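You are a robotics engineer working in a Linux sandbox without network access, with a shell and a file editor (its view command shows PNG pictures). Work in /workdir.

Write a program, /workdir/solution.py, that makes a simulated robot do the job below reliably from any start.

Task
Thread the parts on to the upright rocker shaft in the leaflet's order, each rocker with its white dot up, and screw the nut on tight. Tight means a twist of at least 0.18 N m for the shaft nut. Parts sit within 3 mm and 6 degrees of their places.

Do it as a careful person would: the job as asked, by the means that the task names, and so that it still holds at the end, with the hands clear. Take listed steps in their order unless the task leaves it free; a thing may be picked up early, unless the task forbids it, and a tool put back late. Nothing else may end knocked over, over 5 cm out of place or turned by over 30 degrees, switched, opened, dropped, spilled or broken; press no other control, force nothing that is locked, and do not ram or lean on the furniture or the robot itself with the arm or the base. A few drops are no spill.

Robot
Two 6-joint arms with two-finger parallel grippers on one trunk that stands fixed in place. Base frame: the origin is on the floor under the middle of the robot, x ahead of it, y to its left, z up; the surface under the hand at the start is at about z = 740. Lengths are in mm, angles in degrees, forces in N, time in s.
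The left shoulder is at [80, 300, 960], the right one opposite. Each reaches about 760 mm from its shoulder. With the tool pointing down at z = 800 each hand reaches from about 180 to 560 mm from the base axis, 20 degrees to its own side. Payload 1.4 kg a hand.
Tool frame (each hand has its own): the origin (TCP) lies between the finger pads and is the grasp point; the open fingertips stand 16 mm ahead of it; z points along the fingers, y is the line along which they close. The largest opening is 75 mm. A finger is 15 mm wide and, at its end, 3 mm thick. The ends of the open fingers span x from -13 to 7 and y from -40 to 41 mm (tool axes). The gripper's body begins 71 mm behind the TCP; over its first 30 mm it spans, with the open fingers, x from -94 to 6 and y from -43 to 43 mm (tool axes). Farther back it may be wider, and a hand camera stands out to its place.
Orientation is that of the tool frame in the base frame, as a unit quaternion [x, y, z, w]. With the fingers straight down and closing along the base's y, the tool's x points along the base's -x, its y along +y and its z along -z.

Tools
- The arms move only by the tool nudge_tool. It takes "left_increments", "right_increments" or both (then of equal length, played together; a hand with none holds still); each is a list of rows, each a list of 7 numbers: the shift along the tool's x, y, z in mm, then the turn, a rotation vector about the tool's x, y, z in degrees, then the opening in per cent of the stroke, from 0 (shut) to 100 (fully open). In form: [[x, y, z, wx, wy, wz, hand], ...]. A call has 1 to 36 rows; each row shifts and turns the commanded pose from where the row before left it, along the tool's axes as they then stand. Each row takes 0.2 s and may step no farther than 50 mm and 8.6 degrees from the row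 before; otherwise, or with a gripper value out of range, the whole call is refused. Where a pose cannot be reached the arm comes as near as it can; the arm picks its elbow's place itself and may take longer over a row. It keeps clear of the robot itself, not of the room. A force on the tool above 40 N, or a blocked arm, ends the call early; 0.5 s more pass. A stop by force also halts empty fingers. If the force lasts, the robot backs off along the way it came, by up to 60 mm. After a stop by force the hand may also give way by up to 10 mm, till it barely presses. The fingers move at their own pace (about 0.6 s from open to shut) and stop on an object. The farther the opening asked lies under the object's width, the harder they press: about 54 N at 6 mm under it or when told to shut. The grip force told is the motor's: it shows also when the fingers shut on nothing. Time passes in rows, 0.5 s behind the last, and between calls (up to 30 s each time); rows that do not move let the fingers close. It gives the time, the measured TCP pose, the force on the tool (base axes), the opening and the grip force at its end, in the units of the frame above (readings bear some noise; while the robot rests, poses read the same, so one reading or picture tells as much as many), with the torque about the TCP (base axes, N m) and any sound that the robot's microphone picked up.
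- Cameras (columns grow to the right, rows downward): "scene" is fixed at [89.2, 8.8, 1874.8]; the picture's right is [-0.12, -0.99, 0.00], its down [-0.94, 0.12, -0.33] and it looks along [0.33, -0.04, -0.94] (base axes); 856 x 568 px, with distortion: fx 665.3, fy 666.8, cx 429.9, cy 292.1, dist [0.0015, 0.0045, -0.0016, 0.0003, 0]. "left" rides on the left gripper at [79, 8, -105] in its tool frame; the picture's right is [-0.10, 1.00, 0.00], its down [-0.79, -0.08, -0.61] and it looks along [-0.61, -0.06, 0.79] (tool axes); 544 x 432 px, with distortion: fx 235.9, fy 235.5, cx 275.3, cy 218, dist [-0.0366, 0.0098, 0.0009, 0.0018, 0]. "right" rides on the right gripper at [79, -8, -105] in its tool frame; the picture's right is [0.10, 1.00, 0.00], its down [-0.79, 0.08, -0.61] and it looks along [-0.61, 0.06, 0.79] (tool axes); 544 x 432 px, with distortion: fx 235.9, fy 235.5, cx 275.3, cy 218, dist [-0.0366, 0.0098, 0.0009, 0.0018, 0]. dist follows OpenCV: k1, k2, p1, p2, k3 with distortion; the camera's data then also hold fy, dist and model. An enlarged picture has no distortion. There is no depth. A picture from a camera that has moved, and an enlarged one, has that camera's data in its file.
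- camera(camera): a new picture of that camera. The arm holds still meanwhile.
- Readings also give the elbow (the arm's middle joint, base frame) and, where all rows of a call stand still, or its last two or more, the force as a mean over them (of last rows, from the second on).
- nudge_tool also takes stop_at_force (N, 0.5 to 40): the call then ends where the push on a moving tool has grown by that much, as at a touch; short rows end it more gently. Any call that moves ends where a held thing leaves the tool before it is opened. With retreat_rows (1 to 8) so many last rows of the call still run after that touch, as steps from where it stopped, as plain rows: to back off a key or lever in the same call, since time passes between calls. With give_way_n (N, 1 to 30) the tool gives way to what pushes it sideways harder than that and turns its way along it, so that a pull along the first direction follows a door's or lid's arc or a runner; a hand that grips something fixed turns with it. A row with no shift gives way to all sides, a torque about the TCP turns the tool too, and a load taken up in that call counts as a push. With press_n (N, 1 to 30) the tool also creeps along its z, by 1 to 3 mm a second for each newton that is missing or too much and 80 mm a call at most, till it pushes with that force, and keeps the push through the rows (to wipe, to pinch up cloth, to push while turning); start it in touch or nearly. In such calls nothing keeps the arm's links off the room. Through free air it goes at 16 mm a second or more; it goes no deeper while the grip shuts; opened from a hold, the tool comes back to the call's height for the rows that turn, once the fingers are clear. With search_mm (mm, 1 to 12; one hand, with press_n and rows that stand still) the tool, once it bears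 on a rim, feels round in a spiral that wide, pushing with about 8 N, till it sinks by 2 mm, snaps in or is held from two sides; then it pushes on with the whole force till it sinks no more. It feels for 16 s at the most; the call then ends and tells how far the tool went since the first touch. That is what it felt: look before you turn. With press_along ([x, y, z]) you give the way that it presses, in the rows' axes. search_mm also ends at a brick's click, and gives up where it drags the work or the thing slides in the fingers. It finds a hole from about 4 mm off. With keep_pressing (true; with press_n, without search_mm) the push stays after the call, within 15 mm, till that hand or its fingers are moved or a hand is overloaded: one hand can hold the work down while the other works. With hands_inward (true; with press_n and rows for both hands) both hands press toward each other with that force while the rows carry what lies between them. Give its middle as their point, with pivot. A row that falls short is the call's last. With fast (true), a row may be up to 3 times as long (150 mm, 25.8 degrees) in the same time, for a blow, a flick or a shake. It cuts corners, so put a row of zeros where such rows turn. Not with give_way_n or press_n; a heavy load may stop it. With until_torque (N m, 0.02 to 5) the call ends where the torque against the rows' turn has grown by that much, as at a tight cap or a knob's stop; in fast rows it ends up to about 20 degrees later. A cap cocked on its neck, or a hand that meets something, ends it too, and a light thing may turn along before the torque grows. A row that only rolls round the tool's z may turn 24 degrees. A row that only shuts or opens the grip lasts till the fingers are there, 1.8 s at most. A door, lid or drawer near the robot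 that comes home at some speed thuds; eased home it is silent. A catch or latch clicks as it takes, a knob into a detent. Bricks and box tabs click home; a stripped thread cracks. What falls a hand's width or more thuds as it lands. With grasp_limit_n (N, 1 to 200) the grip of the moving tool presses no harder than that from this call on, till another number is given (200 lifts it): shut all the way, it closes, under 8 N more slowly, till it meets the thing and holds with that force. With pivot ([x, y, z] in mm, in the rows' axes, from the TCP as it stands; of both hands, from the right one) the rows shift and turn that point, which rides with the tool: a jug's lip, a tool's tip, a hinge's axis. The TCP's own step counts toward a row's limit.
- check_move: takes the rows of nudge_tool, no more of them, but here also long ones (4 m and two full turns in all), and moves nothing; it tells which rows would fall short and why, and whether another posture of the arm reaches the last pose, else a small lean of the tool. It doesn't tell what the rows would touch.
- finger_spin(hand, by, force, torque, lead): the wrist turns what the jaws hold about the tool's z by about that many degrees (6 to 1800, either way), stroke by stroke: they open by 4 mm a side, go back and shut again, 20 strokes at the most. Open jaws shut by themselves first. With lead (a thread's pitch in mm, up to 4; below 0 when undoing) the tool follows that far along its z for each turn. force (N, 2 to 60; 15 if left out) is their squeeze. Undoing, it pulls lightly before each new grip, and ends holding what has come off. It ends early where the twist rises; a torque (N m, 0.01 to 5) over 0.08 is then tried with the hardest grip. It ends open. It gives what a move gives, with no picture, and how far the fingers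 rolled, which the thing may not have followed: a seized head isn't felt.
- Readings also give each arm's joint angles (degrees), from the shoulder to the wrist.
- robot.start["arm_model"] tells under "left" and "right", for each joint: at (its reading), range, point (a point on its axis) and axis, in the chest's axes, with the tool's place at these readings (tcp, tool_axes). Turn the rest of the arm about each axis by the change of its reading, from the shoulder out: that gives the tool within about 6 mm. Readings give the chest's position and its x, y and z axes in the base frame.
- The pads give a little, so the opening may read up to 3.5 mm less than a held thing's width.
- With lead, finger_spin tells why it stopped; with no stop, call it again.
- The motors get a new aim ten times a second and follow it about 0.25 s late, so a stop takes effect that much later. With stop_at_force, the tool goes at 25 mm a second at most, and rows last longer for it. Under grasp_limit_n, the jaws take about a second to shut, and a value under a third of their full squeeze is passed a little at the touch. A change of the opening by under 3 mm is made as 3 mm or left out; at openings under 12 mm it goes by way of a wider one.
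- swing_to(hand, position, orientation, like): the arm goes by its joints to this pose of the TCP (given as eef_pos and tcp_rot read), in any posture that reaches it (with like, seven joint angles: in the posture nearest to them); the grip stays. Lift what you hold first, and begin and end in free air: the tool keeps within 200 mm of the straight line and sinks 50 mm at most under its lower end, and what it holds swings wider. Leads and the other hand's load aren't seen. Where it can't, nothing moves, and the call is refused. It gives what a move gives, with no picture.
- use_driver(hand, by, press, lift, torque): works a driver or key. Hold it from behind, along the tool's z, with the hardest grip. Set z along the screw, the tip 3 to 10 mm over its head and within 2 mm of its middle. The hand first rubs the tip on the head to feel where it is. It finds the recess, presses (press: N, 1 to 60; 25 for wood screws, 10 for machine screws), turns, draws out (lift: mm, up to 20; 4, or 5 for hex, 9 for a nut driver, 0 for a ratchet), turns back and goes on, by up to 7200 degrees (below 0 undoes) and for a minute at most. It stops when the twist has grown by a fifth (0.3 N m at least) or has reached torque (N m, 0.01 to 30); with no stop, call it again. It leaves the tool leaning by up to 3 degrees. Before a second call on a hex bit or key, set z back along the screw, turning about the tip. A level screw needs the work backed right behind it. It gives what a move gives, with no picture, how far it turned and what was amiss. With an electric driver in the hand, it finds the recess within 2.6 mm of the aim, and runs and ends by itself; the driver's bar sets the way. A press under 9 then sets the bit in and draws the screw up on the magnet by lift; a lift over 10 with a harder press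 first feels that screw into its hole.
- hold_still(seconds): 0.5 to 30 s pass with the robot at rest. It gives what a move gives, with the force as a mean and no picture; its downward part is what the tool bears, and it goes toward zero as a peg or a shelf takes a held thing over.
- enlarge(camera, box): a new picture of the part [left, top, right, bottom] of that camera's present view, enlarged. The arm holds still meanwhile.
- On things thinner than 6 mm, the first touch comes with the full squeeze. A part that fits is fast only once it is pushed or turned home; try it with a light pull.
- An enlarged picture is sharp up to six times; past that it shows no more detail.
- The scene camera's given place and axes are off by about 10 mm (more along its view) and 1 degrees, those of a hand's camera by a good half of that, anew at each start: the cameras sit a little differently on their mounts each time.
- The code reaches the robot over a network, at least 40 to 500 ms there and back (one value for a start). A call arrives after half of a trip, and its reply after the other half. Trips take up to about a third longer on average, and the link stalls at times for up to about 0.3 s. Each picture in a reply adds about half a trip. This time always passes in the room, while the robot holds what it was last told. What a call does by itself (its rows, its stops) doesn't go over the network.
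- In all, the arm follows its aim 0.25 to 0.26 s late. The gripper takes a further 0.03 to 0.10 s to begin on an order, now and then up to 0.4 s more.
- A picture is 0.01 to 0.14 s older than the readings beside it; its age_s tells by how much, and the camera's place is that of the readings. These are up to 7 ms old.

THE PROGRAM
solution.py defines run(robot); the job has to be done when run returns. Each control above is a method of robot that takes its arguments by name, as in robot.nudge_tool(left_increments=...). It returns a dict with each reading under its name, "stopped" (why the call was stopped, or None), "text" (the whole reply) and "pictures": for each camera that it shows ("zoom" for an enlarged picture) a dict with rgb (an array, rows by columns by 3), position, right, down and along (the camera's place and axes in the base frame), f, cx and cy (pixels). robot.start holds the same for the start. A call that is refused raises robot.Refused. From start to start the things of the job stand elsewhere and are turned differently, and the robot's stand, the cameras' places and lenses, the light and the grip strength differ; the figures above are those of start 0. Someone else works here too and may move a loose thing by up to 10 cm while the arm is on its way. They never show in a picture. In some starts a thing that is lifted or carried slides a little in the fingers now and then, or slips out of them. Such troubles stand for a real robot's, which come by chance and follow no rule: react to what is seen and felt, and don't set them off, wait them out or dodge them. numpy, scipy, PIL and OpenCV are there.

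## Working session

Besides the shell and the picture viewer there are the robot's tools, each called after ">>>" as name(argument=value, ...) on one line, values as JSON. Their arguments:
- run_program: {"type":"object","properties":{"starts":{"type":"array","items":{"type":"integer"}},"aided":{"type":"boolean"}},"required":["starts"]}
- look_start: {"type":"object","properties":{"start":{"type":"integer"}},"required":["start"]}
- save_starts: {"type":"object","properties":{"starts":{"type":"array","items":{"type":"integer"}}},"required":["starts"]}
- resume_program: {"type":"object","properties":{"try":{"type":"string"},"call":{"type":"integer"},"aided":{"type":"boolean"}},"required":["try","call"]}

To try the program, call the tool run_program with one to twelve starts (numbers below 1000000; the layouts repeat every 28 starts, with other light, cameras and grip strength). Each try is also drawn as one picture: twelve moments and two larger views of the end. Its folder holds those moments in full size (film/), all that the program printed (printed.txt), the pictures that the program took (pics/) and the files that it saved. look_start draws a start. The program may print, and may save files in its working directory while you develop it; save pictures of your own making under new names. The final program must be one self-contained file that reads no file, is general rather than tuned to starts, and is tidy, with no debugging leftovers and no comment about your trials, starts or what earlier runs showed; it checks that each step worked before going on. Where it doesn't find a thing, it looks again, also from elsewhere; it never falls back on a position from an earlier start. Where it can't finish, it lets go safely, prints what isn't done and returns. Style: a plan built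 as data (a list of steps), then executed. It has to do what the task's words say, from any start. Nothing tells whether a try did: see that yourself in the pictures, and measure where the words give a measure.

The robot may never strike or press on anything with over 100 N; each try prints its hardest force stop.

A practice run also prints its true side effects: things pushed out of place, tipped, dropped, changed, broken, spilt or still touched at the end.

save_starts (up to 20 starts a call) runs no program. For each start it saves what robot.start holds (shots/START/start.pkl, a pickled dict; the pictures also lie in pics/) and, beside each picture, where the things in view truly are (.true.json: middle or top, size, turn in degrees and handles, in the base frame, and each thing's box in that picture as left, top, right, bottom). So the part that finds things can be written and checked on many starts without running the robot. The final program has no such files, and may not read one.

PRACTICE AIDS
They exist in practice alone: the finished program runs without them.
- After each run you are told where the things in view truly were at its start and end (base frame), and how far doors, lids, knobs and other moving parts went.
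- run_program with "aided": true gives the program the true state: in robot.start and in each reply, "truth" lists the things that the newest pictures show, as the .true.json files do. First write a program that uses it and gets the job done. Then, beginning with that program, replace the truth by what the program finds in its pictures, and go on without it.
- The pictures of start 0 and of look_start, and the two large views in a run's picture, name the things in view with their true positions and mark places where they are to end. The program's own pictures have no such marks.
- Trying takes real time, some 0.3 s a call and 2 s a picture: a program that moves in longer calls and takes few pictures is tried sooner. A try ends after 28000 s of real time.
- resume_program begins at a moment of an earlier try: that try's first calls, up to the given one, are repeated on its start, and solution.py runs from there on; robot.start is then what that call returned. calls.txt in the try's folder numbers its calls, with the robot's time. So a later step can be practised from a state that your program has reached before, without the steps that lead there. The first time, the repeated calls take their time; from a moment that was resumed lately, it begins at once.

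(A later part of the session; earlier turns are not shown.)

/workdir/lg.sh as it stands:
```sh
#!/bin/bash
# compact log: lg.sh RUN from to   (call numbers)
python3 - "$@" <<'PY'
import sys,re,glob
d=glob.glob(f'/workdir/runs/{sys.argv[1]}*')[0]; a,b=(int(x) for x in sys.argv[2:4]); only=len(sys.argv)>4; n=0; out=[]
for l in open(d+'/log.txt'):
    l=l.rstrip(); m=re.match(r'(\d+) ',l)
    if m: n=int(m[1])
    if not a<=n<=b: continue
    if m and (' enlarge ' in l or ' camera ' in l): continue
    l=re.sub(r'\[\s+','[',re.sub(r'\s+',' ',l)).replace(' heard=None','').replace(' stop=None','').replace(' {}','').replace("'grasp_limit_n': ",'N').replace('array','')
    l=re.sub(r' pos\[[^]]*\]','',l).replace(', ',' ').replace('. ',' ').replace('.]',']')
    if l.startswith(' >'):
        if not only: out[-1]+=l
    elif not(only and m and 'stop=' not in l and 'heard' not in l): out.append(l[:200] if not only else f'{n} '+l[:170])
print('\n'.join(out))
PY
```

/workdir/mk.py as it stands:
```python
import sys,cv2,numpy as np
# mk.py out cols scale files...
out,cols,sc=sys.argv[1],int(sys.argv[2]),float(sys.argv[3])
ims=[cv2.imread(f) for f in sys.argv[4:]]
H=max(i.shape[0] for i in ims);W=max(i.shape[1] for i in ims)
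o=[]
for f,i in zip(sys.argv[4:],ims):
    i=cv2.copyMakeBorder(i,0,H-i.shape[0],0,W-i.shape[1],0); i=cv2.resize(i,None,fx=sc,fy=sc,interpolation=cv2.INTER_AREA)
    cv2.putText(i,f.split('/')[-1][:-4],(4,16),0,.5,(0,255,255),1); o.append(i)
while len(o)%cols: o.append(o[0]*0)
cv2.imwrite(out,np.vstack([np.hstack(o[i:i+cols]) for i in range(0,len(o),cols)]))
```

```bash
cd /workdir && cat src/j_plan.py dbg.py dbg2.py dev.py
```

```text
# ---------------------------------------------------------------- choosing holds

HOVER, BACK_OFF, WIDE, SPARE = 55.0, 55.0, 48.0, 15.0
OVER_TIP = TIP + 25
LEAN_HEIGHT = TIP - 55      # a part can go down so far before the hand has to lean clear of the shaft
LOW_LEAN, FIRST_TURN = 60, 50
Hold = namedtuple("Hold", "arm slant lean askew")
Course = namedtuple("Course", "merit first last lean drop")
Choice = namedtuple("Choice", "merit how part hold goal")


def ease(arm, poses, room, opening):
    """For each row of poses the reach and the room that there is to spare; under zero it cannot be done."""
    spare = np.minimum(arm.freedom(poses.reshape(-1, 4, 4)).reshape(len(poses), -1).min(1), SPARE)
    able = spare > 0
    if able.any():
        gaps = room.clearance(arm.side, poses[able].reshape(-1, 4, 4), opening).reshape(able.sum(), -1).min(1)
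        spare[able] = np.minimum(spare[able], 1.5 * gaps - 1.5)
    return spare


def backed_off(poses):
    return poses @ pose((0, 0, -BACK_OFF))


def holds_of(sides, arms, leans=range(5, 51, 5)):
    slants = [(side + off, abs(off)) for side in sides for off in range(-24, 25, 8)]
    return [Hold(arm, slant, lean, askew) for arm in arms for lean in leans
            for slant, askew in slants or [(slant, 0) for slant in range(0, 360, 15)]]


def hand_on(frame, height, slant, lean):
    """The pose of a hand with its fingertips at this height on a part's axis."""
    return grip_pose(frame[:3, 3] + height * UP, yaw_of(frame) + slant, lean)


def rolls(tumble, hold):
    """Whether a part can be rolled over with this hold after a tumble."""
    return tumble is not None and hold.slant in tumble.slants and hold.lean == tumble.lean


def rolling_way(part, hold):
    """The poses of a hand that has tipped a fallen part up and now rolls it over."""
    (ahead, up, leans), heading = np.transpose(part.kind.tumble.way), yaw_of(part.frame) + hold.slant
    return grip_pose(carry(level(part.frame[:3, 3], heading), np.c_[ahead, 0 * up, up]), heading, leans)


def bench_ease(holds, frame, height, opening, room):
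    """How well each hold can come down on a part that lies on the bench in this pose."""
    merits = np.zeros(len(holds))
    for arm in {hold.arm for hold in holds}:
        chosen = [number for number, hold in enumerate(holds) if hold.arm is arm]
        slants, leans, askew = np.array([holds[number][1:] for number in chosen], float).T
        poses = np.repeat(hand_on(frame, height, slants, leans)[:, None], 3, 1)
        poses[..., 2, 3] += [0, 20, HOVER]
        spare = ease(arm, poses, room, opening)
        sideways = wrap(yaw_of(frame) + slants - to_polar(arm.side, frame)[1])
        awkward = ((leans - 30) / 40) ** 2 + (askew / 40) ** 2 + (sideways / 250) ** 2
        merits[chosen] = np.minimum(spare, spare / (1 + awkward))
    return merits


def grip_ease(holds, part, room):
    """How well each hold can take a part from the bench and, where it is meant to, roll it over."""
    merits = bench_ease(holds, part.frame, part.kind.grip_height, WIDE, room)
    for number, hold in enumerate(holds):
        if rolls(part.kind.tumble, hold):
            merits[number] = min(merits[number], ease(hold.arm, rolling_way(part, hold)[None], room, WIDE)[0])
    return merits


def suits_shaft(kind, hold):
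    """Whether what juts out of the part stays clear of the fingers when they lean low."""
    return hold.askew <= (8 if kind is PEDESTAL else 16)


def best_course(bench, room, kind, hold):
    """The best headings and lean with which a hold takes a part over the tip and down to its seat."""
    if not suits_shaft(kind, hold):
        return Course(-1, 0, 0, 0, 0)
    on_top = kind in (COLLAR, NUT)
    arm, seat = hold.arm, max(bench.seat, LEAN_HEIGHT * on_top)
    bearing = to_polar(arm.side, bench.plate)[1]
    if kind.sides:
        last = bearing + wrap(bench.seat_yaw + hold.slant - bearing)
        headings = [(first, last) for first in np.linspace(last, bearing, 4)]
    else:
        headings = [(first, first - FIRST_TURN * (kind is NUT)) for first in bearing + np.arange(-45, 46, 15)]
    leans = [hold.lean] * (seat >= LEAN_HEIGHT) + [LOW_LEAN] * (not on_top)
    ways = [(*pair, lean, drop) for pair in headings for lean in leans for drop in ([0] if bench.stack else [0, 7, 14])]
    middle = max(LEAN_HEIGHT, seat + 3)
    stops = np.array([[(OVER_TIP, first, hold.lean), (middle, first, hold.lean), (middle, first, lean),
                       (middle, last, lean), (seat + drop, last, lean)] for first, last, lean, drop in ways])
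    poses = grip_pose(bench.plate[:3, 3] + (stops[..., :1] + kind.grip_height) * UP, stops[..., 1], stops[..., 2])
    merits = ease(arm, np.concatenate([poses, backed_off(poses[:, -1:])], 1), room, kind.width + 14)
    merits /= [1 + abs(first - last) / 400 + drop / 10 + (lean != leans[0]) for first, last, lean, drop in ways]
    return Course(merits.max(), *ways[merits.argmax()])


def best_regrip(bench, arms, part):
    """The hold on a part on the shaft, and the turn with it, that bring the part nearest to its place."""
    kind, room = part.kind, bench.room_off_shaft()
    wanted = wrap(bench.seat_yaw - yaw_of(part.frame)) if kind.sides else 0
    turns = [wanted] + [share * way for share in (0.75, 0.5, 0.3) for way in (wanted, wanted - 360 * np.sign(wanted))
                        if abs(wanted) > 20]
    heights = np.array([part.frame[2, 3]] * 2 + [TABLE + bench.seat]) + kind.grip_height
    places = np.c_[np.tile(bench.plate[:2, 3], (3, 1)), heights]
    options = [(0.0, None, None)]
    for hold, angle in itertools.product(holds_of(kind.sides, arms, [LOW_LEAN]), turns):
        if suits_shaft(kind, hold):
            poses = grip_pose(places, yaw_of(part.frame) + hold.slant + angle * np.array([0, 0.5, 1]), hold.lean)
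            spare = ease(hold.arm, np.vstack([poses, backed_off(poses[::2])])[None], room, kind.width + 18)[0]
            options.append((min(spare, 8) / (20 + abs(wrap(wanted - angle)) + hold.askew), hold, angle))
    _, hold, angle = max(options, key=lambda option: option[0])
    if hold is None:
        raise Trouble(f"no hand can take the {kind.name} where it sits on the shaft")
    return hold, angle


def best_strokes(bench, arms):
    """The arm, the lean, the first heading and the clockwise span with which the nut can be turned farthest."""
    room, options = bench.room_off_shaft(), []
    for arm, lean in itertools.product(arms, range(25, 51, 5)):
        headings = to_polar(arm.side, bench.plate)[1] - np.linspace(-60, 60, 17)
        poses = grip_pose(bench.on_shaft(THREAD_START + NUT.grip_height)[:3, 3], headings, lean)
        spare = ease(arm, np.stack([poses, backed_off(poses)], 1), room, WIDE)
        if (spare > 4).any():
            run = largest(spare > 4)
            merit = run.sum() + spare[run].min() / 5 - lean / 20
            options.append((merit, arm, lean, headings[run][0], np.ptp(headings[run])))
    best = max(options, key=lambda option: option[0], default=None)
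    if best is None or best[-1] < 20:
        raise Trouble("no hand can turn the nut")
    return best[1:]


def best_pick(parts, picks, goals):
    """The merit, the part and the number of the hold that suits both the picking and what follows."""
    merits = np.minimum(picks, goals)
    merits *= 1 + 0.01 * (picks + goals) * (merits > 0)
    which, number = np.unravel_index(merits.argmax(), merits.shape)
    return merits.max(), parts[which], number


def relays(bench, parts, holds, picks, goals):
    """Choices that lay a part down in a clearing, once or twice, to take it from there with a better hold."""
    kind, room = parts[0].kind, bench.room(bench.parts + bench.finished)
    places = [level(place, yaw) for place in bench.clearings[:14] for yaw in range(0, 360, 30 if kind.sides else 90)]
    eases = np.array([grip_ease(holds, Part(kind, place), room) for place in places])
    for _ in range(2 if places else 0):
        onward = np.minimum(eases, goals).max(1, keepdims=True)
        worth = np.minimum(eases, onward) * (1 + 0.005 * np.maximum(eases + onward, 0))
        goals = worth.max(0)
        merit, part, number = best_pick(parts, picks, goals)
        yield Choice(0.25 * merit, "lay", part, holds[number], places[worth[:, number].argmax()])
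        goals = 0.25 * goals


def slides(bench, part, holds):
    """Choices that slide a part, with the fingertips in its bore, to where it is easier to take."""
    kind, room = part.kind, bench.room_without(part)
    hooks = holds_of((), {hold.arm for hold in holds}, (30, 40, 50))
    at_start = bench_ease(hooks, part.frame, kind.height + 1, 0, room)
    before = max(grip_ease(holds, part, room).max(), 0)
    steadiness = 1 if kind.height < 0.8 * kind.width else 0.05     # a tall part may topple
    for shift in np.vstack([ring_points(length, 0, length / 2)[0] for length in (45, 90)]):
        frames = [moved(part.frame, share * shift) for share in np.linspace(0, 1, 12)]
        gaps = [room.gap(kind.balls_at(frame)) for frame in frames]
        if min(gaps) > min(gaps[0], 4) - 0.3 and room.inland(frames[-1]) > 40 and bench.away(frames[-1]) > 90:
            merits = np.min([at_start] + [bench_ease(hooks, f, kind.height + 1, 0, room) for f in frames[5::6]], 0)
            gain = grip_ease(holds, Part(kind, frames[-1]), room).max() - before
            merit = min(merits.max(), max(gain, 0.1)) * (1 + 0.01 * gain) / (25 + 0.05 * norm(shift))
            yield Choice(merit * steadiness, "slide", part, hooks[merits.argmax()], frames[-1])


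def best_courses(bench, kind, holds):
    room = bench.room_off_shaft()
    keys = [hold if kind.sides else hold._replace(slant=0) for hold in holds]
    courses = {key: best_course(bench, room, kind, key) for key in set(keys)}
    return [courses[key] for key in keys]


def pick_eases(bench, parts, holds):
    return np.array([grip_ease(holds, part, bench.room_without(part)) for part in parts])


def is_like(hold, other):
    return hold.arm is other.arm and abs(hold.lean - other.lean) <= 5 and abs(wrap(hold.slant - other.slant)) <= 15


def choose(bench, arms, parts, tried):
    """What to do next with one of these parts: take it to the shaft, roll it over, or lay or slide it elsewhere."""
    kind = parts[0].kind
    holds = holds_of(kind.sides, arms)
    if kind.tumble:
        holds += [Hold(arm, slant, kind.tumble.lean, 0) for arm in arms for slant in kind.tumble.slants]
        how, courses = "roll", [Course(SPARE * rolls(kind.tumble, hold), 0, 0, 0, 0) for hold in holds]
    else:
        how, courses = "take", best_courses(bench, kind, holds)
    goals = np.array([course.merit for course in courses])
    picks = pick_eases(bench, parts, holds) * [0.5 ** sum(is_like(hold, other) for other in tried) for hold in holds]
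    merit, part, number = best_pick(parts, picks, goals)
    choices = [Choice(merit, how, part, holds[number], courses[number])]
    if merit < 4:
        choices += relays(bench, parts, holds, picks, goals)
    if max(choice.merit for choice in choices) < 0.5:
        choices += [choice for part in parts for choice in slides(bench, part, holds)]
    best = max(choices, key=lambda choice: choice.merit)
    if best.merit <= 0:
        raise Trouble(f"no hand can take a {kind.name} from where it lies")
    return best


def eviction(bench, arms):
    """A choice that gets a part into the open which the stack would later make hard to take, or None."""
    for part in sorted(bench.parts, key=lambda part: bench.away(part.frame)):
        holds = holds_of(part.kind.sides, arms)
        far = grip_ease(holds, part, bench.room([], with_shaft=False)).max()
        later = grip_ease(holds, part, bench.room(bench.finished)).max()
        if later < min(6, 0.7 * far) or bench.away(part.frame) < 70:
            picks = pick_eases(bench, [part], holds)
            goals = np.array([course.merit for course in best_courses(bench, part.kind, holds)])
            choices = [*relays(bench, [part], holds, picks, goals), *slides(bench, part, holds)]
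            best = max(choices, key=lambda choice: choice.merit, default=None)
            if best and best.merit > 0:
                return best
    return None


# ---- debugging aids (development only)
import pickle, time
np.set_printoptions(precision=2,suppress=True,linewidth=220)
def draw(pic,solids,T,screens=(),im=None,col=(0,255,0),pitch=1.2):
    P,_=outline(solids,carry(inverse(T),pic.frame[:3,3]),pitch,[(s,inverse(T)@f) for s,f in screens]); uv=pic.project(carry(T,P))
    if im is None: im=(255*(pic.rgb[:,:,::-1]/255.)**.65).astype(np.uint8).copy()
    for u,v in uv[pic.shows(uv)]: cv2.circle(im,(int(round(u)),int(round(v))),0,col,-1)
    return im
_n=[0]
def save(im,name):
    _n[0]+=1; cv2.imwrite(f'd{_n[0]:03d}_{name}.png',im)
class Spy:
    def __init__(s,r): s.r=r; s.start=r.start; s.Refused=r.Refused; s.n=0; s.f=open('log.txt','w'); s.rec=[]; s.keys=set(r.start)
    def __getattr__(s,k):
        def call(**kw):
            o=getattr(s.r,k)(**kw); s.n+=1
            if k=='nudge_tool':
                h='left' if 'left_increments' in kw else 'right'
                s.f.write(f"{s.n} t{o['time']} {h} rows{len(kw[h+'_increments'])} g{kw[h+'_increments'][-1][6]:.0f} { {a:b for a,b in kw.items() if 'incr' not in a} } pos{o[h+'_eef_pos']} o{o[h+'_opening']} gf{o[h+'_gripper_force']} F{o[h+'_contact_force']} T{o[h+'_torque']} heard={o.get('heard')} stop={o['stopped']}\n")
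                s.rec.append((s.n,h,kw,{a:b for a,b in o.items() if a not in('pictures','truth')}))
                extra={a:b for a,b in o.items() if a not in s.keys and a not in('heard','stopped','text') and 'mean force' not in a and 'allow a turn' not in a and a!='stops so far' and 'stopped in' not in a}
                if extra: s.f.write(f"# extra {extra}\n")
            else: s.f.write(f"{s.n} {k} {kw}\n")
            if o.get('truth'): s.truth=o['truth']
            s.f.flush(); return o
        return call
def tilt_of(frame): return np.degrees(np.arccos(np.clip(frame[2,2],-1,1)))


# ---- tracing (development only)
import traceback, base64, builtins
_spy=[None]
def log(*a):
    _spy[0].f.write(' '.join(str(x) for x in a)+'\n'); _spy[0].f.flush()
def print(*a):
    builtins.print(f'[{_spy[0].n}]',*a); log('## PRINT',*a)
def near_truth(place,r=60,low=700):
    T=getattr(_spy[0],'truth',None) or []
    return [(t['name'][:3],*t['centre'],t['yaw'],t.get('tilt')) for t in sorted(T,key=lambda t:t['centre'][2]) if norm(np.array(t['centre'][:2])-place[:2])<r and t['centre'][2]>low and 'yaw' in t]
_locate=locate
def locate(picture,solids,prior,doubt,screens=(),tries=24,pitch=1.0):
    t=time.process_time(); fit=_locate(picture,solids,prior,doubt,screens,tries,pitch)
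    who=traceback.extract_stack(limit=4); who=[w.name for w in who if w.name not in('locate','find','wrapped')][-1]
    extra=''
    if who=='see_load':
        tr=[t for t in near_truth(fit.frame[:3,3],30) if abs(t[3]-fit.frame[2,3]-8)<9]; extra=f'yaw {yaw_of(fit.frame):.1f} z {fit.frame[2,3]:.1f} tilt {tilt_of(fit.frame):.1f} true {[(t[3:]) for t in tr]}'
    log(f'# fit d{_n[0]+1:03d} {who} q{fit.quality:.2f} d',difference(fit.frame,prior).round(1),extra)
    im=draw(picture,solids,fit.frame,screens); _n[0]+=1; cv2.imwrite(f'd{_n[0]:03d}_{who}.jpg',im); return fit
_choose=choose
def choose(bench,arms,parts,*a):
    t=time.process_time(); c=_choose(bench,arms,parts,*a)
    log('## choice',c.how,c.part.kind.name,c.part.frame[:2,3].round(),round(yaw_of(c.part.frame)),c.hold.arm.name,c.hold[1:],f'm{c.merit:.1f}',tuple(np.round(c.goal,1).tolist()) if c.how in('take','roll') else (c.goal[:2,3].round(),round(yaw_of(c.goal))),f'cpu{time.process_time()-t:.1f}'); return c
_ev=eviction
def eviction(bench,arms):
    c=_ev(bench,arms)
    if c: log('## evict',c.how,c.part.kind.name,c.part.frame[:2,3].round(),round(yaw_of(c.part.frame)),c.hold.arm.name,c.hold[1:],f'm{c.merit:.1f}',c.goal[:2,3].round(),round(yaw_of(c.goal)))
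    return c
_identify=identify
def identify(picture,place,screens=()):
    p=_identify(picture,place,screens); log('## lump',place[:2],p and (p.kind.name+(' FALLEN' if p.kind.tumble else ''),p.frame[:2,3].round(),round(yaw_of(p.frame)),round(tilt_of(p.frame)))); return p
_bf=best_fit
def best_fit(picture,solids,guesses,reach,doubt,screens=(),pitch=1.2):
    fit=_bf(picture,solids,guesses,reach,doubt,screens,pitch); who=traceback.extract_stack(limit=2)[0].name
    if who not in('identify','find_plate'):
        _n[0]+=1; log(f'# best d{_n[0]:03d} {who} q{fit.quality:.2f}',fit.frame[:3,3].round(1),f'yaw {yaw_of(fit.frame):.1f} tilt {tilt_of(fit.frame):.1f}'); cv2.imwrite(f'd{_n[0]:03d}_{who}.jpg',draw(picture,solids,fit.frame,screens))
    return fit
_fos=Bench.find_on_shaft
def fos(self,kind,*a):
    p=_fos(self,kind,*a); log('## stack',kind.name,p and difference(p.frame,self.on_shaft(self.seat)).round(1)[[2,5]],'truth',[(t[0],*t[3:]) for t in near_truth(self.plate[:3,3],45,760)]); return p
Bench.find_on_shaft=fos
_follow=Arm.follow
def follow(self,poses,step=40.0,free=True,**o):
    r=_follow(self,poses,step,free,**o); who=[w.name for w in traceback.extract_stack(limit=5) if w.name not in('follow','move','travel','settle')][-1]
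    log('   >',who,'miss',self.miss(poses[-1]).round(1),'free %.0f'%self.freedom(np.array(poses)).min()); return r
Arm.follow=follow
_cc=Arm.calibrate_camera
def cc(self):
    _cc(self); log('## mount',round(self.mount_quality,2),difference(self.mount,self.told_mount))
Arm.calibrate_camera=cc
def _plain(x):
    if isinstance(x,Part): return ('Part',x.kind.name,x.frame,bool(x.kind.tumble))
    if isinstance(x,list): return [_plain(y) for y in x]
    return x
def _rich(x):
    if isinstance(x,tuple) and x and isinstance(x[0],str) and x[0]=='Part': return Part([k for k in KINDS if k.name==x[1]][-1 if len(x)>3 and x[3] else 0],x[2])
    if isinstance(x,list): return [_rich(y) for y in x]
    return x
def dump_state(job,name):
    objs=[job,job.bench,*job.arms]
    S=[{k:_plain(v) for k,v in vars(o).items() if k not in('robot','bench','arms','whole','reply','lens','rng')} for o in objs]
    S[2]['lens'],S[3]['lens']=[dict(a.lens,rgb=a.lens['rgb']*0) for a in job.arms]
    import zlib; open(name,'wb').write(zlib.compress(pickle.dumps(S)))
_co=carry_out
def carry_out(job,step):
    i=[s is step for s in PLAN].index(True); log(f'## STEP {i} {step.name} at call {_spy[0].n}'); dump_state(job,f'state_{i:02d}_{_spy[0].n}.z')
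    return _co(job,step)
RESUME=None
_run=run
def run(robot):
    if RESUME:
        import zlib; i,n,blob=RESUME; S=pickle.loads(zlib.decompress(base64.b64decode(blob)))
        robot.start.setdefault('pictures',{}); robot.start['pictures'].update(left=S[2]['lens'],right=S[3]['lens'])
        if 'left_eef_pos' not in robot.start: robot.start.update({k:v for k,v in robot.hold_still(seconds=0.5).items() if k!='pictures'}); n+=1
    _spy[0]=Spy(robot); t=time.process_time()
    try:
        if RESUME:
            _spy[0].n=n; job=Job(_spy[0])
            for o,s in zip([job,job.bench,*job.arms],S): vars(o).update({k:_rich(v) for k,v in s.items()})
            job.bench.overview()
            if 'experiment' in globals(): experiment(job)
            else:
                for step in PLAN[i:]:
                    if not carry_out(job,step): print('Not done',step.name); break
        else: _run(_spy[0])
    except Exception: traceback.print_exc(limit=-4)
    pickle.dump(({a:b for a,b in robot.start.items() if a!='pictures'},_spy[0].rec),open('rec.pkl','wb'))
    print('cpu',round(time.process_time()-t))
_wring=Arm.wring
def wring(self,poses,limit):
    T=near_truth(poses[0][:3,3],45,930); r=_wring(self,poses,limit)
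    if r>=SNUG:
        log('## WRING',len(poses),limit,r,'gf',_spy[0].rec[-1][3][self.name+'_gripper_force'],'before',[(t[0],t[4]) for t in T])
    return r
Arm.wring=wring
_lg=Job.let_go
def let_go(self,arm,opening):
    nut=arm.load is not None and arm.load.kind is NUT and self.twist>=SNUG
    _lg(self,arm,opening)
    if nut:
        arm.picture(self.bench.newest.corners,60); log('## AFTER',[(t[0],t[4]) for t in near_truth(self.bench.plate[:3,3],45,930)])
Job.let_go=let_go
import glob,pickle,json,sys,time
for f in sorted(glob.glob('/workdir/src/[a-y]_*.py')): exec(compile(open(f).read(),f,'exec'))
np.set_printoptions(precision=2,suppress=True,linewidth=200)
def draw(pic,solids,T,k=2,screens=(),gamma=.6,crop=True,im=None,col=(0,255,0),pitch=1.0):
    P,_=outline(solids,carry(inverse(T),pic.frame[:3,3]),pitch,[(s,inverse(T)@f) for s,f in screens]); uv=pic.project(carry(T,P))
    if im is None:
        im=(255*(pic.rgb[:,:,::-1]/255.)**gamma).astype(np.uint8); im=cv2.resize(im,None,fx=k,fy=k,interpolation=cv2.INTER_CUBIC)
    for u,v in uv[pic.shows(uv)]: cv2.circle(im,(int(round((u+.5)*k-.5)),int(round((v+.5)*k-.5))),1 if k>1 else 0,col,-1)
    if crop and pic.shows(uv).any():
        uv=uv[pic.shows(uv)]; a=np.maximum(uv.min(0)-12,0)*k; b=(uv.max(0)+12)*k; im=im[int(a[1]):int(b[1]),int(a[0]):int(b[0])]
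    return im
def sheet(ims,out='/workdir/view/a.png',W=1700):
    rows=[[]]
    for im in ims:
        if sum(i.shape[1] for i in rows[-1])+im.shape[1]>W and rows[-1]: rows.append([])
        rows[-1].append(im[:,:W])
    o=[]
    for r in rows:
        H=max(i.shape[0] for i in r); x=np.hstack([np.pad(i,((0,H-i.shape[0]),(0,0),(0,0))) for i in r]); o.append(np.pad(x,((0,0),(0,W-x.shape[1]),(0,0))))
    cv2.imwrite(out,np.vstack(o))
def load(s): return pickle.load(open(f'/workdir/shots/{s}/start.pkl','rb'))
def truth(s,c='scene'): return json.load(open(f'/workdir/shots/{s}/pics/000_{c}.true.json'))['things']
SH={'exhaust rocker':(rocker(36),(3.5,0)),'inlet rocker':(rocker(32),(1.5,0)),'shaft pedestal':(pedestal(),(0,-9)),'end collar':(collar(),(0,0)),'shaft nut':(nut(),(0,0)),'spacer spring':(spring(),(0,0))}
def tpose(t): return level([*t['centre'][:2],740],t['yaw'])@pose(-np.r_[SH[t['name']][1],0])
def tplate(s):
    if s%28==23: return level([340,-370,740],-135)
    c=[t['centre'] for t in truth(s%28) if t['name']=='new spacer'][0]; return level([c[0]+60,c[1]+370,740],-90)
def shot(path):
    d=json.load(open(path.replace('.png','.json'))); d['rgb']=cv2.imread(path)[:,:,::-1]; return d
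def scatter(x,y,c=None,title='',size=(480,300),yr=None):
    x,y=np.array(x,float),np.array(y,float); W,H=size; im=np.full((H,W,3),255,np.uint8); x0,x1=x.min(),x.max()+1e-9; y0,y1=yr or (y.min(),y.max()+1e-9)
    X=lambda v:int(40+(v-x0)/(x1-x0)*(W-50)); Y=lambda v:int(H-20-(v-y0)/(y1-y0)*(H-40))
    for v in np.linspace(y0,y1,7): cv2.line(im,(40,Y(v)),(W,Y(v)),(220,220,220)); cv2.putText(im,f'{v:.1f}',(0,Y(v)+4),0,.38,(0,0,0))
    for v in np.linspace(x0,x1,5): cv2.putText(im,f'{v:.1f}',(X(v)-22,H-4),0,.38,(0,0,0))
    for i in range(len(x)):
        t=0 if c is None else float(np.clip(c[i],-1,1)); cv2.circle(im,(X(x[i]),Y(y[i])),2,(int(128-127*t),int(150*(1-abs(t))),int(128+127*t)),-1)
    cv2.putText(im,title,(50,14),0,.5,(0,0,0)); return im
def _rich(x):
    if isinstance(x,tuple) and x and isinstance(x[0],str) and x[0]=='Part': return Part([k for k in KINDS if k.name==x[1]][-1 if len(x)>3 and x[3] else 0],x[2])
    if isinstance(x,list): return [_rich(y) for y in x]
    return x
def state(run,step):
    import zlib,types
    S=pickle.loads(zlib.decompress(open(glob.glob(f'/workdir/runs/{run}*/state_{step:02d}_*.z')[0],'rb').read()))
    d=load(0); d.setdefault('stopped',None); job=Job(types.SimpleNamespace(start=d))
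    for o,s in zip([job,job.bench,*job.arms],S): vars(o).update({k:_rich(v) for k,v in s.items()})
    return job
def pic_files(run):
    import re
    d=glob.glob(f'/workdir/runs/{run}*')[0]
    calls=[int(l.split()[0]) for l in open(d+'/log.txt') if re.match(r'\d+ (camera|enlarge) ',l)]
    fs=sorted(glob.glob(d+'/pics/*.png'),key=lambda f:int(f.split('/')[-1].split('_')[0]))
    return dict(zip(calls[::-1],fs[::-1]))
def scene_pic(run,call,b):
    p=Picture(shot(pic_files(run)[call])); p.frame=b.correction@p.frame; return p
def tilt_of(frame): return np.degrees(np.arccos(np.clip(frame[2,2],-1,1)))
```

```bash
cd /workdir && grep -E "choice|stack|PRINT|STEP|evict|mount" runs/057_start197/log.txt | cut -c1-220; ls runs/057_start197 | head -100 | tr '\n' ' '
```

```text
## STEP 0 clear the scene camera's view at call 0
## STEP 1 find the shaft at call 2
## STEP 2 calibrate the arms at call 23
## mount 0.99 [ 3.67  2.47  8.05  0.01  0.08 -0.18]
## mount 0.99 [ 3.65  2.67  8.05  0.06  0.08 -0.12]
## mount 0.99 [-0.74 -1.81 -4.23  0.07  0.19 -0.14]
## mount 0.99 [-0.74 -1.81 -4.23  0.07  0.19 -0.14]
## STEP 3 make room round the shaft at call 45
## evict slide pedestal [707. 113.] -167 left (135, 50, 0) m0.5 [617. 113.] -167
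## STEP 4 thread on a blue inlet rocker at call 60
## choice take blue inlet rocker [ 345. -113.] 134 right (172, 25, 8) m10.6 (8.9, 66.5, 83.8, 60.0, 0.0) cpu0.6
   > mount miss [ 0.1  0.4  1.9  0.4 -0.1  0. ] free 12
## stack blue inlet rocker [0.9 6.5] truth [('inl', 777.0, -83.0, 0)]
## STEP 5 set the blue inlet rocker in its place at call 91
## stack blue inlet rocker [0.1 8. ] truth [('inl', 777.0, -82.0, 0)]
## stack blue inlet rocker [-0.3 10.4] truth [('inl', 777.0, -79.0, 0)]
## stack blue inlet rocker [ 0.2 10.3] truth [('inl', 777.0, -80.0, 0)]
## stack blue inlet rocker [0.2 8. ] truth [('inl', 777.0, -82.0, 0)]
## stack blue inlet rocker [ 0.6 10.1] truth [('inl', 777.0, -80.0, 0)]
## stack blue inlet rocker [0.3 9.3] truth [('inl', 777.0, -81.0, 0)]
## stack blue inlet rocker [0.  8.6] truth [('inl', 777.0, -81.0, 0)]
## stack blue inlet rocker [-0.2 10.1] truth [('inl', 777.0, -80.0, 0)]
## PRINT Not done: set the blue inlet rocker in its place, thread on a pedestal, set the pedestal in its place, thread on a red exhaust rocker, set the red exhaust rocker in its place, thread on a spring, set the spring 
## PRINT cpu 78
calls.txt d001_find_plate.jpg d002_straightened.jpg d003_straightened.jpg d004_straightened.jpg d005_calibrate.jpg d006_calibrate.jpg d007_calibrate.jpg d008_calibrate.jpg d009_calibrate.jpg d010_calibrate.jpg d011_calibrate.jpg d012_calibrate.jpg d013_come_down.jpg d014_come_down.jpg d015_come_down.jpg d016_come_down.jpg d017_see_load.jpg d018_see_shaft.jpg d019_see_load.jpg d020_see_shaft.jpg d021_see_load.jpg d022_see_shaft.jpg d023_see_load.jpg d024_see_shaft.jpg d025_find_on_shaft.jpg d026_see_on_shaft.jpg d027_find_on_shaft.jpg d028_see_on_shaft.jpg d029_find_on_shaft.jpg d030_see_on_shaft.jpg d031_find_on_shaft.jpg d032_see_on_shaft.jpg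 d033_find_on_shaft.jpg d034_see_on_shaft.jpg d035_find_on_shaft.jpg d036_see_on_shaft.jpg d037_find_on_shaft.jpg d038_see_on_shaft.jpg d039_find_on_shaft.jpg d040_see_on_shaft.jpg d041_find_on_shaft.jpg film film.png log.txt pics printed.txt rec.pkl solution.py state_00_0.z state_01_2.z state_02_23.z state_03_45.z state_04_60.z state_05_91.z 
```

```bash
cd /workdir && ./lg.sh 057_start197 76 122 | cut -c1-250; cd runs/057_start197; python3 ../../mk.py ../../view/a.png 3 1 d021_see_load.jpg d023_see_load.jpg d024_see_shaft.jpg d025_find_on_shaft.jpg d026_see_on_shaft.jpg d028_see_on_shaft.jpg
```

```text
76 t179.0 right rows7 g0 o23.7 gf51.2 F[3.4 1.6 1.2] T[0.03 -0.02 0.01] > sink miss [-0.1 -0.4 0.8 0 -0.2 0.1] free 23
77 t181.0 right rows7 g0 o23.7 gf50.7 F[1.2 1.3 0.6] T[-0.02 -0.01 -0.02] > sink miss [0 0.1 -0.3 0.1 -0 -0.3] free 28
78 t181.8 right rows1 g0 {N6} o24.2 gf9.0 F[0.7 0.0 0.4] T[0.01 0.06 -0.02]
79 t185.2 right rows14 g0 o23.9 gf6.5 F[3.4 0.8 -1.0] T[-0.07 0.01 -0.02] > lean_back miss [0.2 0.5 0.6 0.3 -0.4 0.1] free 36
80 t186.0 right rows1 g0 {N15} o23.9 gf14.6 F[2.9 0.3 -0.2] T[-0.03 -0.11 -0.01]
81 t187.6 right rows5 g0 o23.9 gf14.4 F[-2.6 0.2 -0.8] T[-0.08 -0.03 -0.06] > swing miss [0.3 0.3 3.3 0.5 -0.3 0.1] free 23
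82 t191.2 right rows15 g0 o23.9 gf14.6 F[-0.2 -1.3 1.0] T[-0.03 -0.03 0.04] > sink miss [1.8 -1.1 3.2 0.1 -0.6 0.1] free 23
# fit d021 see_load q0.60 d [0.1 -0.1 -0.3 5.1 -1 -1.5] yaw -89.9 z 782.8 tilt 5.1 true [(789.0 -83.0 4)]
# fit d022 see_shaft q0.63 d [-1.6 -0.2 0.7 0.1 0 -0 ]
84 t193.3 right rows4 g0 o23.9 gf13.9 F[-4.6 -3.9 4.6] T[0.45 -0.09 -0.08] > sink miss [0.9 -0.4 -1.5 -1 -0.1 0 ] free 27
# fit d023 see_load q0.56 d [-0 -0.2 0 0.2 -0.1 -0.4] yaw -88.7 z 777.1 tilt 1.2 true [(784.0 -82.0 1)]
# fit d024 see_shaft q0.61 d [-0.9 0.2 -0.1 -0 0 0 ]
86 t195.3 right rows3 g0 o23.9 gf14.3 F[-3.0 -3.3 2.9] T[0.56 0.06 0.01] > sink miss [0.1 0.2 -3 -1.1 -0.1 -0.3] free 27
87 t196.3 right rows1 g52 o39.0 gf0.3 F[0.5 -2.9 1.2] T[0.34 0.08 0.01]
88 t198.5 right rows8 g52 o38.7 gf0.0 F[2.6 0.4 -1.6] T[-0.06 -0.03 -0.03] > leave_seat miss [-1.1 -1.3 -0.1 -0.1 0.4 -0.1] free 23
89 t206.1 right rows35 g52 o38.7 gf0.0 F[0.6 0.7 -2.5] T[-0.03 -0.02 0.04] > park miss [-1.9 0 3.4 -0.6 0.4 -0.1] free 19
# best d025 find_on_shaft q0.79 [468.9 -45.8 770.3] yaw -82.1 tilt 0.2
## stack blue inlet rocker [0.9 6.5] truth [('inl' 777.0 -83.0 0)]
## STEP 5 set the blue inlet rocker in its place at call 91
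93 t208.5 left rows1 g57 {N200} o42.6 gf0.0 F[0.6 -2.7 -2.8] T[0.05 -0.02 -0.01]
94 t216.1 left rows34 g57 o42.6 gf0.1 F[-4.2 2.6 1.9] T[0.0 0.02 0.03] > put_right miss [2.4 0 1.3 -0.1 -0.2 0.4] free 20
# fit d026 see_on_shaft q0.71 d [0.6 -0 -0.5 -0.1 -0.1 0.5]
96 t218.6 left rows8 g57 o42.6 gf0.0 F[-2.9 2.6 1.4] T[-0.01 0.0 -0.02] > put_right miss [-0.6 -0.1 0.5 -0.1 0.3 0.2] free 47
97 t220.6 left rows1 g0 {N15} o23.9 gf11.0 F[-2.3 2.0 2.2] T[-0.07 -0.01 -0.04]
98 t221.7 left rows3 g0 o23.9 gf11.2 F[-2.6 0.6 2.0] T[0.05 0.09 0.05] > swing miss [-1.3 -2.4 1.8 0.1 0.3 -0.7] free 41
99 t222.7 left rows2 g0 o23.9 gf11.3 F[-2.1 1.6 2.0] T[0.02 -0.05 0.04] > sink miss [-1 -0.6 -1.1 -0.1 0.2 -0.3] free 41
100 t223.7 left rows1 g52 o39.0 gf0.1 F[-2.6 1.6 1.4] T[0.02 -0.02 0.02]
101 t225.9 left rows8 g52 o39.0 gf0.1 F[2.4 -1.8 -2.6] T[-0.02 -0.01 0.04] > leave_seat miss [-1.1 -0.5 0.2 0.2 -0 -0.1] free 38
102 t233.9 left rows36 g52 o39.0 gf0.1 F[1.4 0.2 -1.8] T[0.05 -0.01 0.0]
103 t235.5 left rows5 g52 o39.0 gf0.0 F[-0.7 0.5 -1.0] T[0.06 -0.01 -0.03] > park miss [2.3 0.5 -0.7 -0.2 -0.1 -0.1] free 16
# best d027 find_on_shaft q0.78 [468.8 -45.1 770.3] yaw -80.6 tilt 0.1
## stack blue inlet rocker [0.1 8 ] truth [('inl' 777.0 -82.0 0)]
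107 t237.4 left rows1 g57 {N200} o42.9 gf0.1 F[0.3 -1.6 -2.5] T[0.03 -0.01 -0.02]
108 t245.1 left rows35 g57 o42.9 gf0.1 F[-1.6 1.5 1.8] T[0.05 0.03 0.01] > put_right miss [-0.6 0.3 -1.9 0.3 0 -0.1] free 18
# fit d028 see_on_shaft q0.58 d [0.2 -0.3 -0.4 1.5 0.8 -0.6]
110 t247.8 left rows8 g57 o42.9 gf0.1 F[-2.8 1.6 2.3] T[-0.06 0.0 -0.02] > put_right miss [-1.3 0.6 -2.1 0.1 0.5 -0 ] free 49
111 t248.8 left rows2 g57 o42.9 gf0.0 F[-0.7 1.7 1.1] T[0.02 -0.09 0.03] > put_right miss [-0.6 0.6 -0.6 0.2 0.1 -0.2] free 49
112 t250.8 left rows1 g0 {N15} o23.9 gf10.1 F[0.3 0.5 0.4] T[-0.06 -0.06 -0.05]
113 t252.0 left rows3 g0 o23.9 gf10.1 F[-2.5 1.2 0.3] T[0.02 -0.01 0.05] > swing miss [-1.2 -1.9 2.5 -0.3 0 -0.9] free 41
114 t253.0 left rows2 g0 o23.9 gf9.8 F[-3.3 0.8 1.7] T[0.04 0.08 0.11] > sink miss [-1.2 -1.9 1 -0.6 0.3 -0.6] free 41
115 t254.0 left rows1 g52 o39.0 gf0.0 F[-2.5 1.3 1.2] T[0.02 -0.04 0.02]
116 t256.2 left rows8 g52 o39.0 gf0.1 F[2.5 -2.6 -2.5] T[0.01 -0.06 0.05] > leave_seat miss [-1.1 -0.9 -0.6 -0.2 -0.3 -0 ] free 38
117 t264.2 left rows36 g52 o39.0 gf0.2 F[0.8 -2.8 -4.4] T[0.11 -0.04 -0.06] > park miss [1 -1.2 -1.4 -0.2 -0.3 -0.2] free 16
# best d029 find_on_shaft q0.77 [468.7 -45.2 770.1] yaw -78.2 tilt 0.1
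## stack blue inlet rocker [-0.3 10.4] truth [('inl' 777.0 -79.0 0)]
121 t266.2 left rows1 g57 {N200} o42.9 gf0.0 F[0.7 0.5 -1.0] T[0.04 -0.02 -0.05]
122 t274.1 left rows36 g57 o42.9 gf0.1 F[-4.0 3.2 3.0] T[0.04 0.05 0.01]
```

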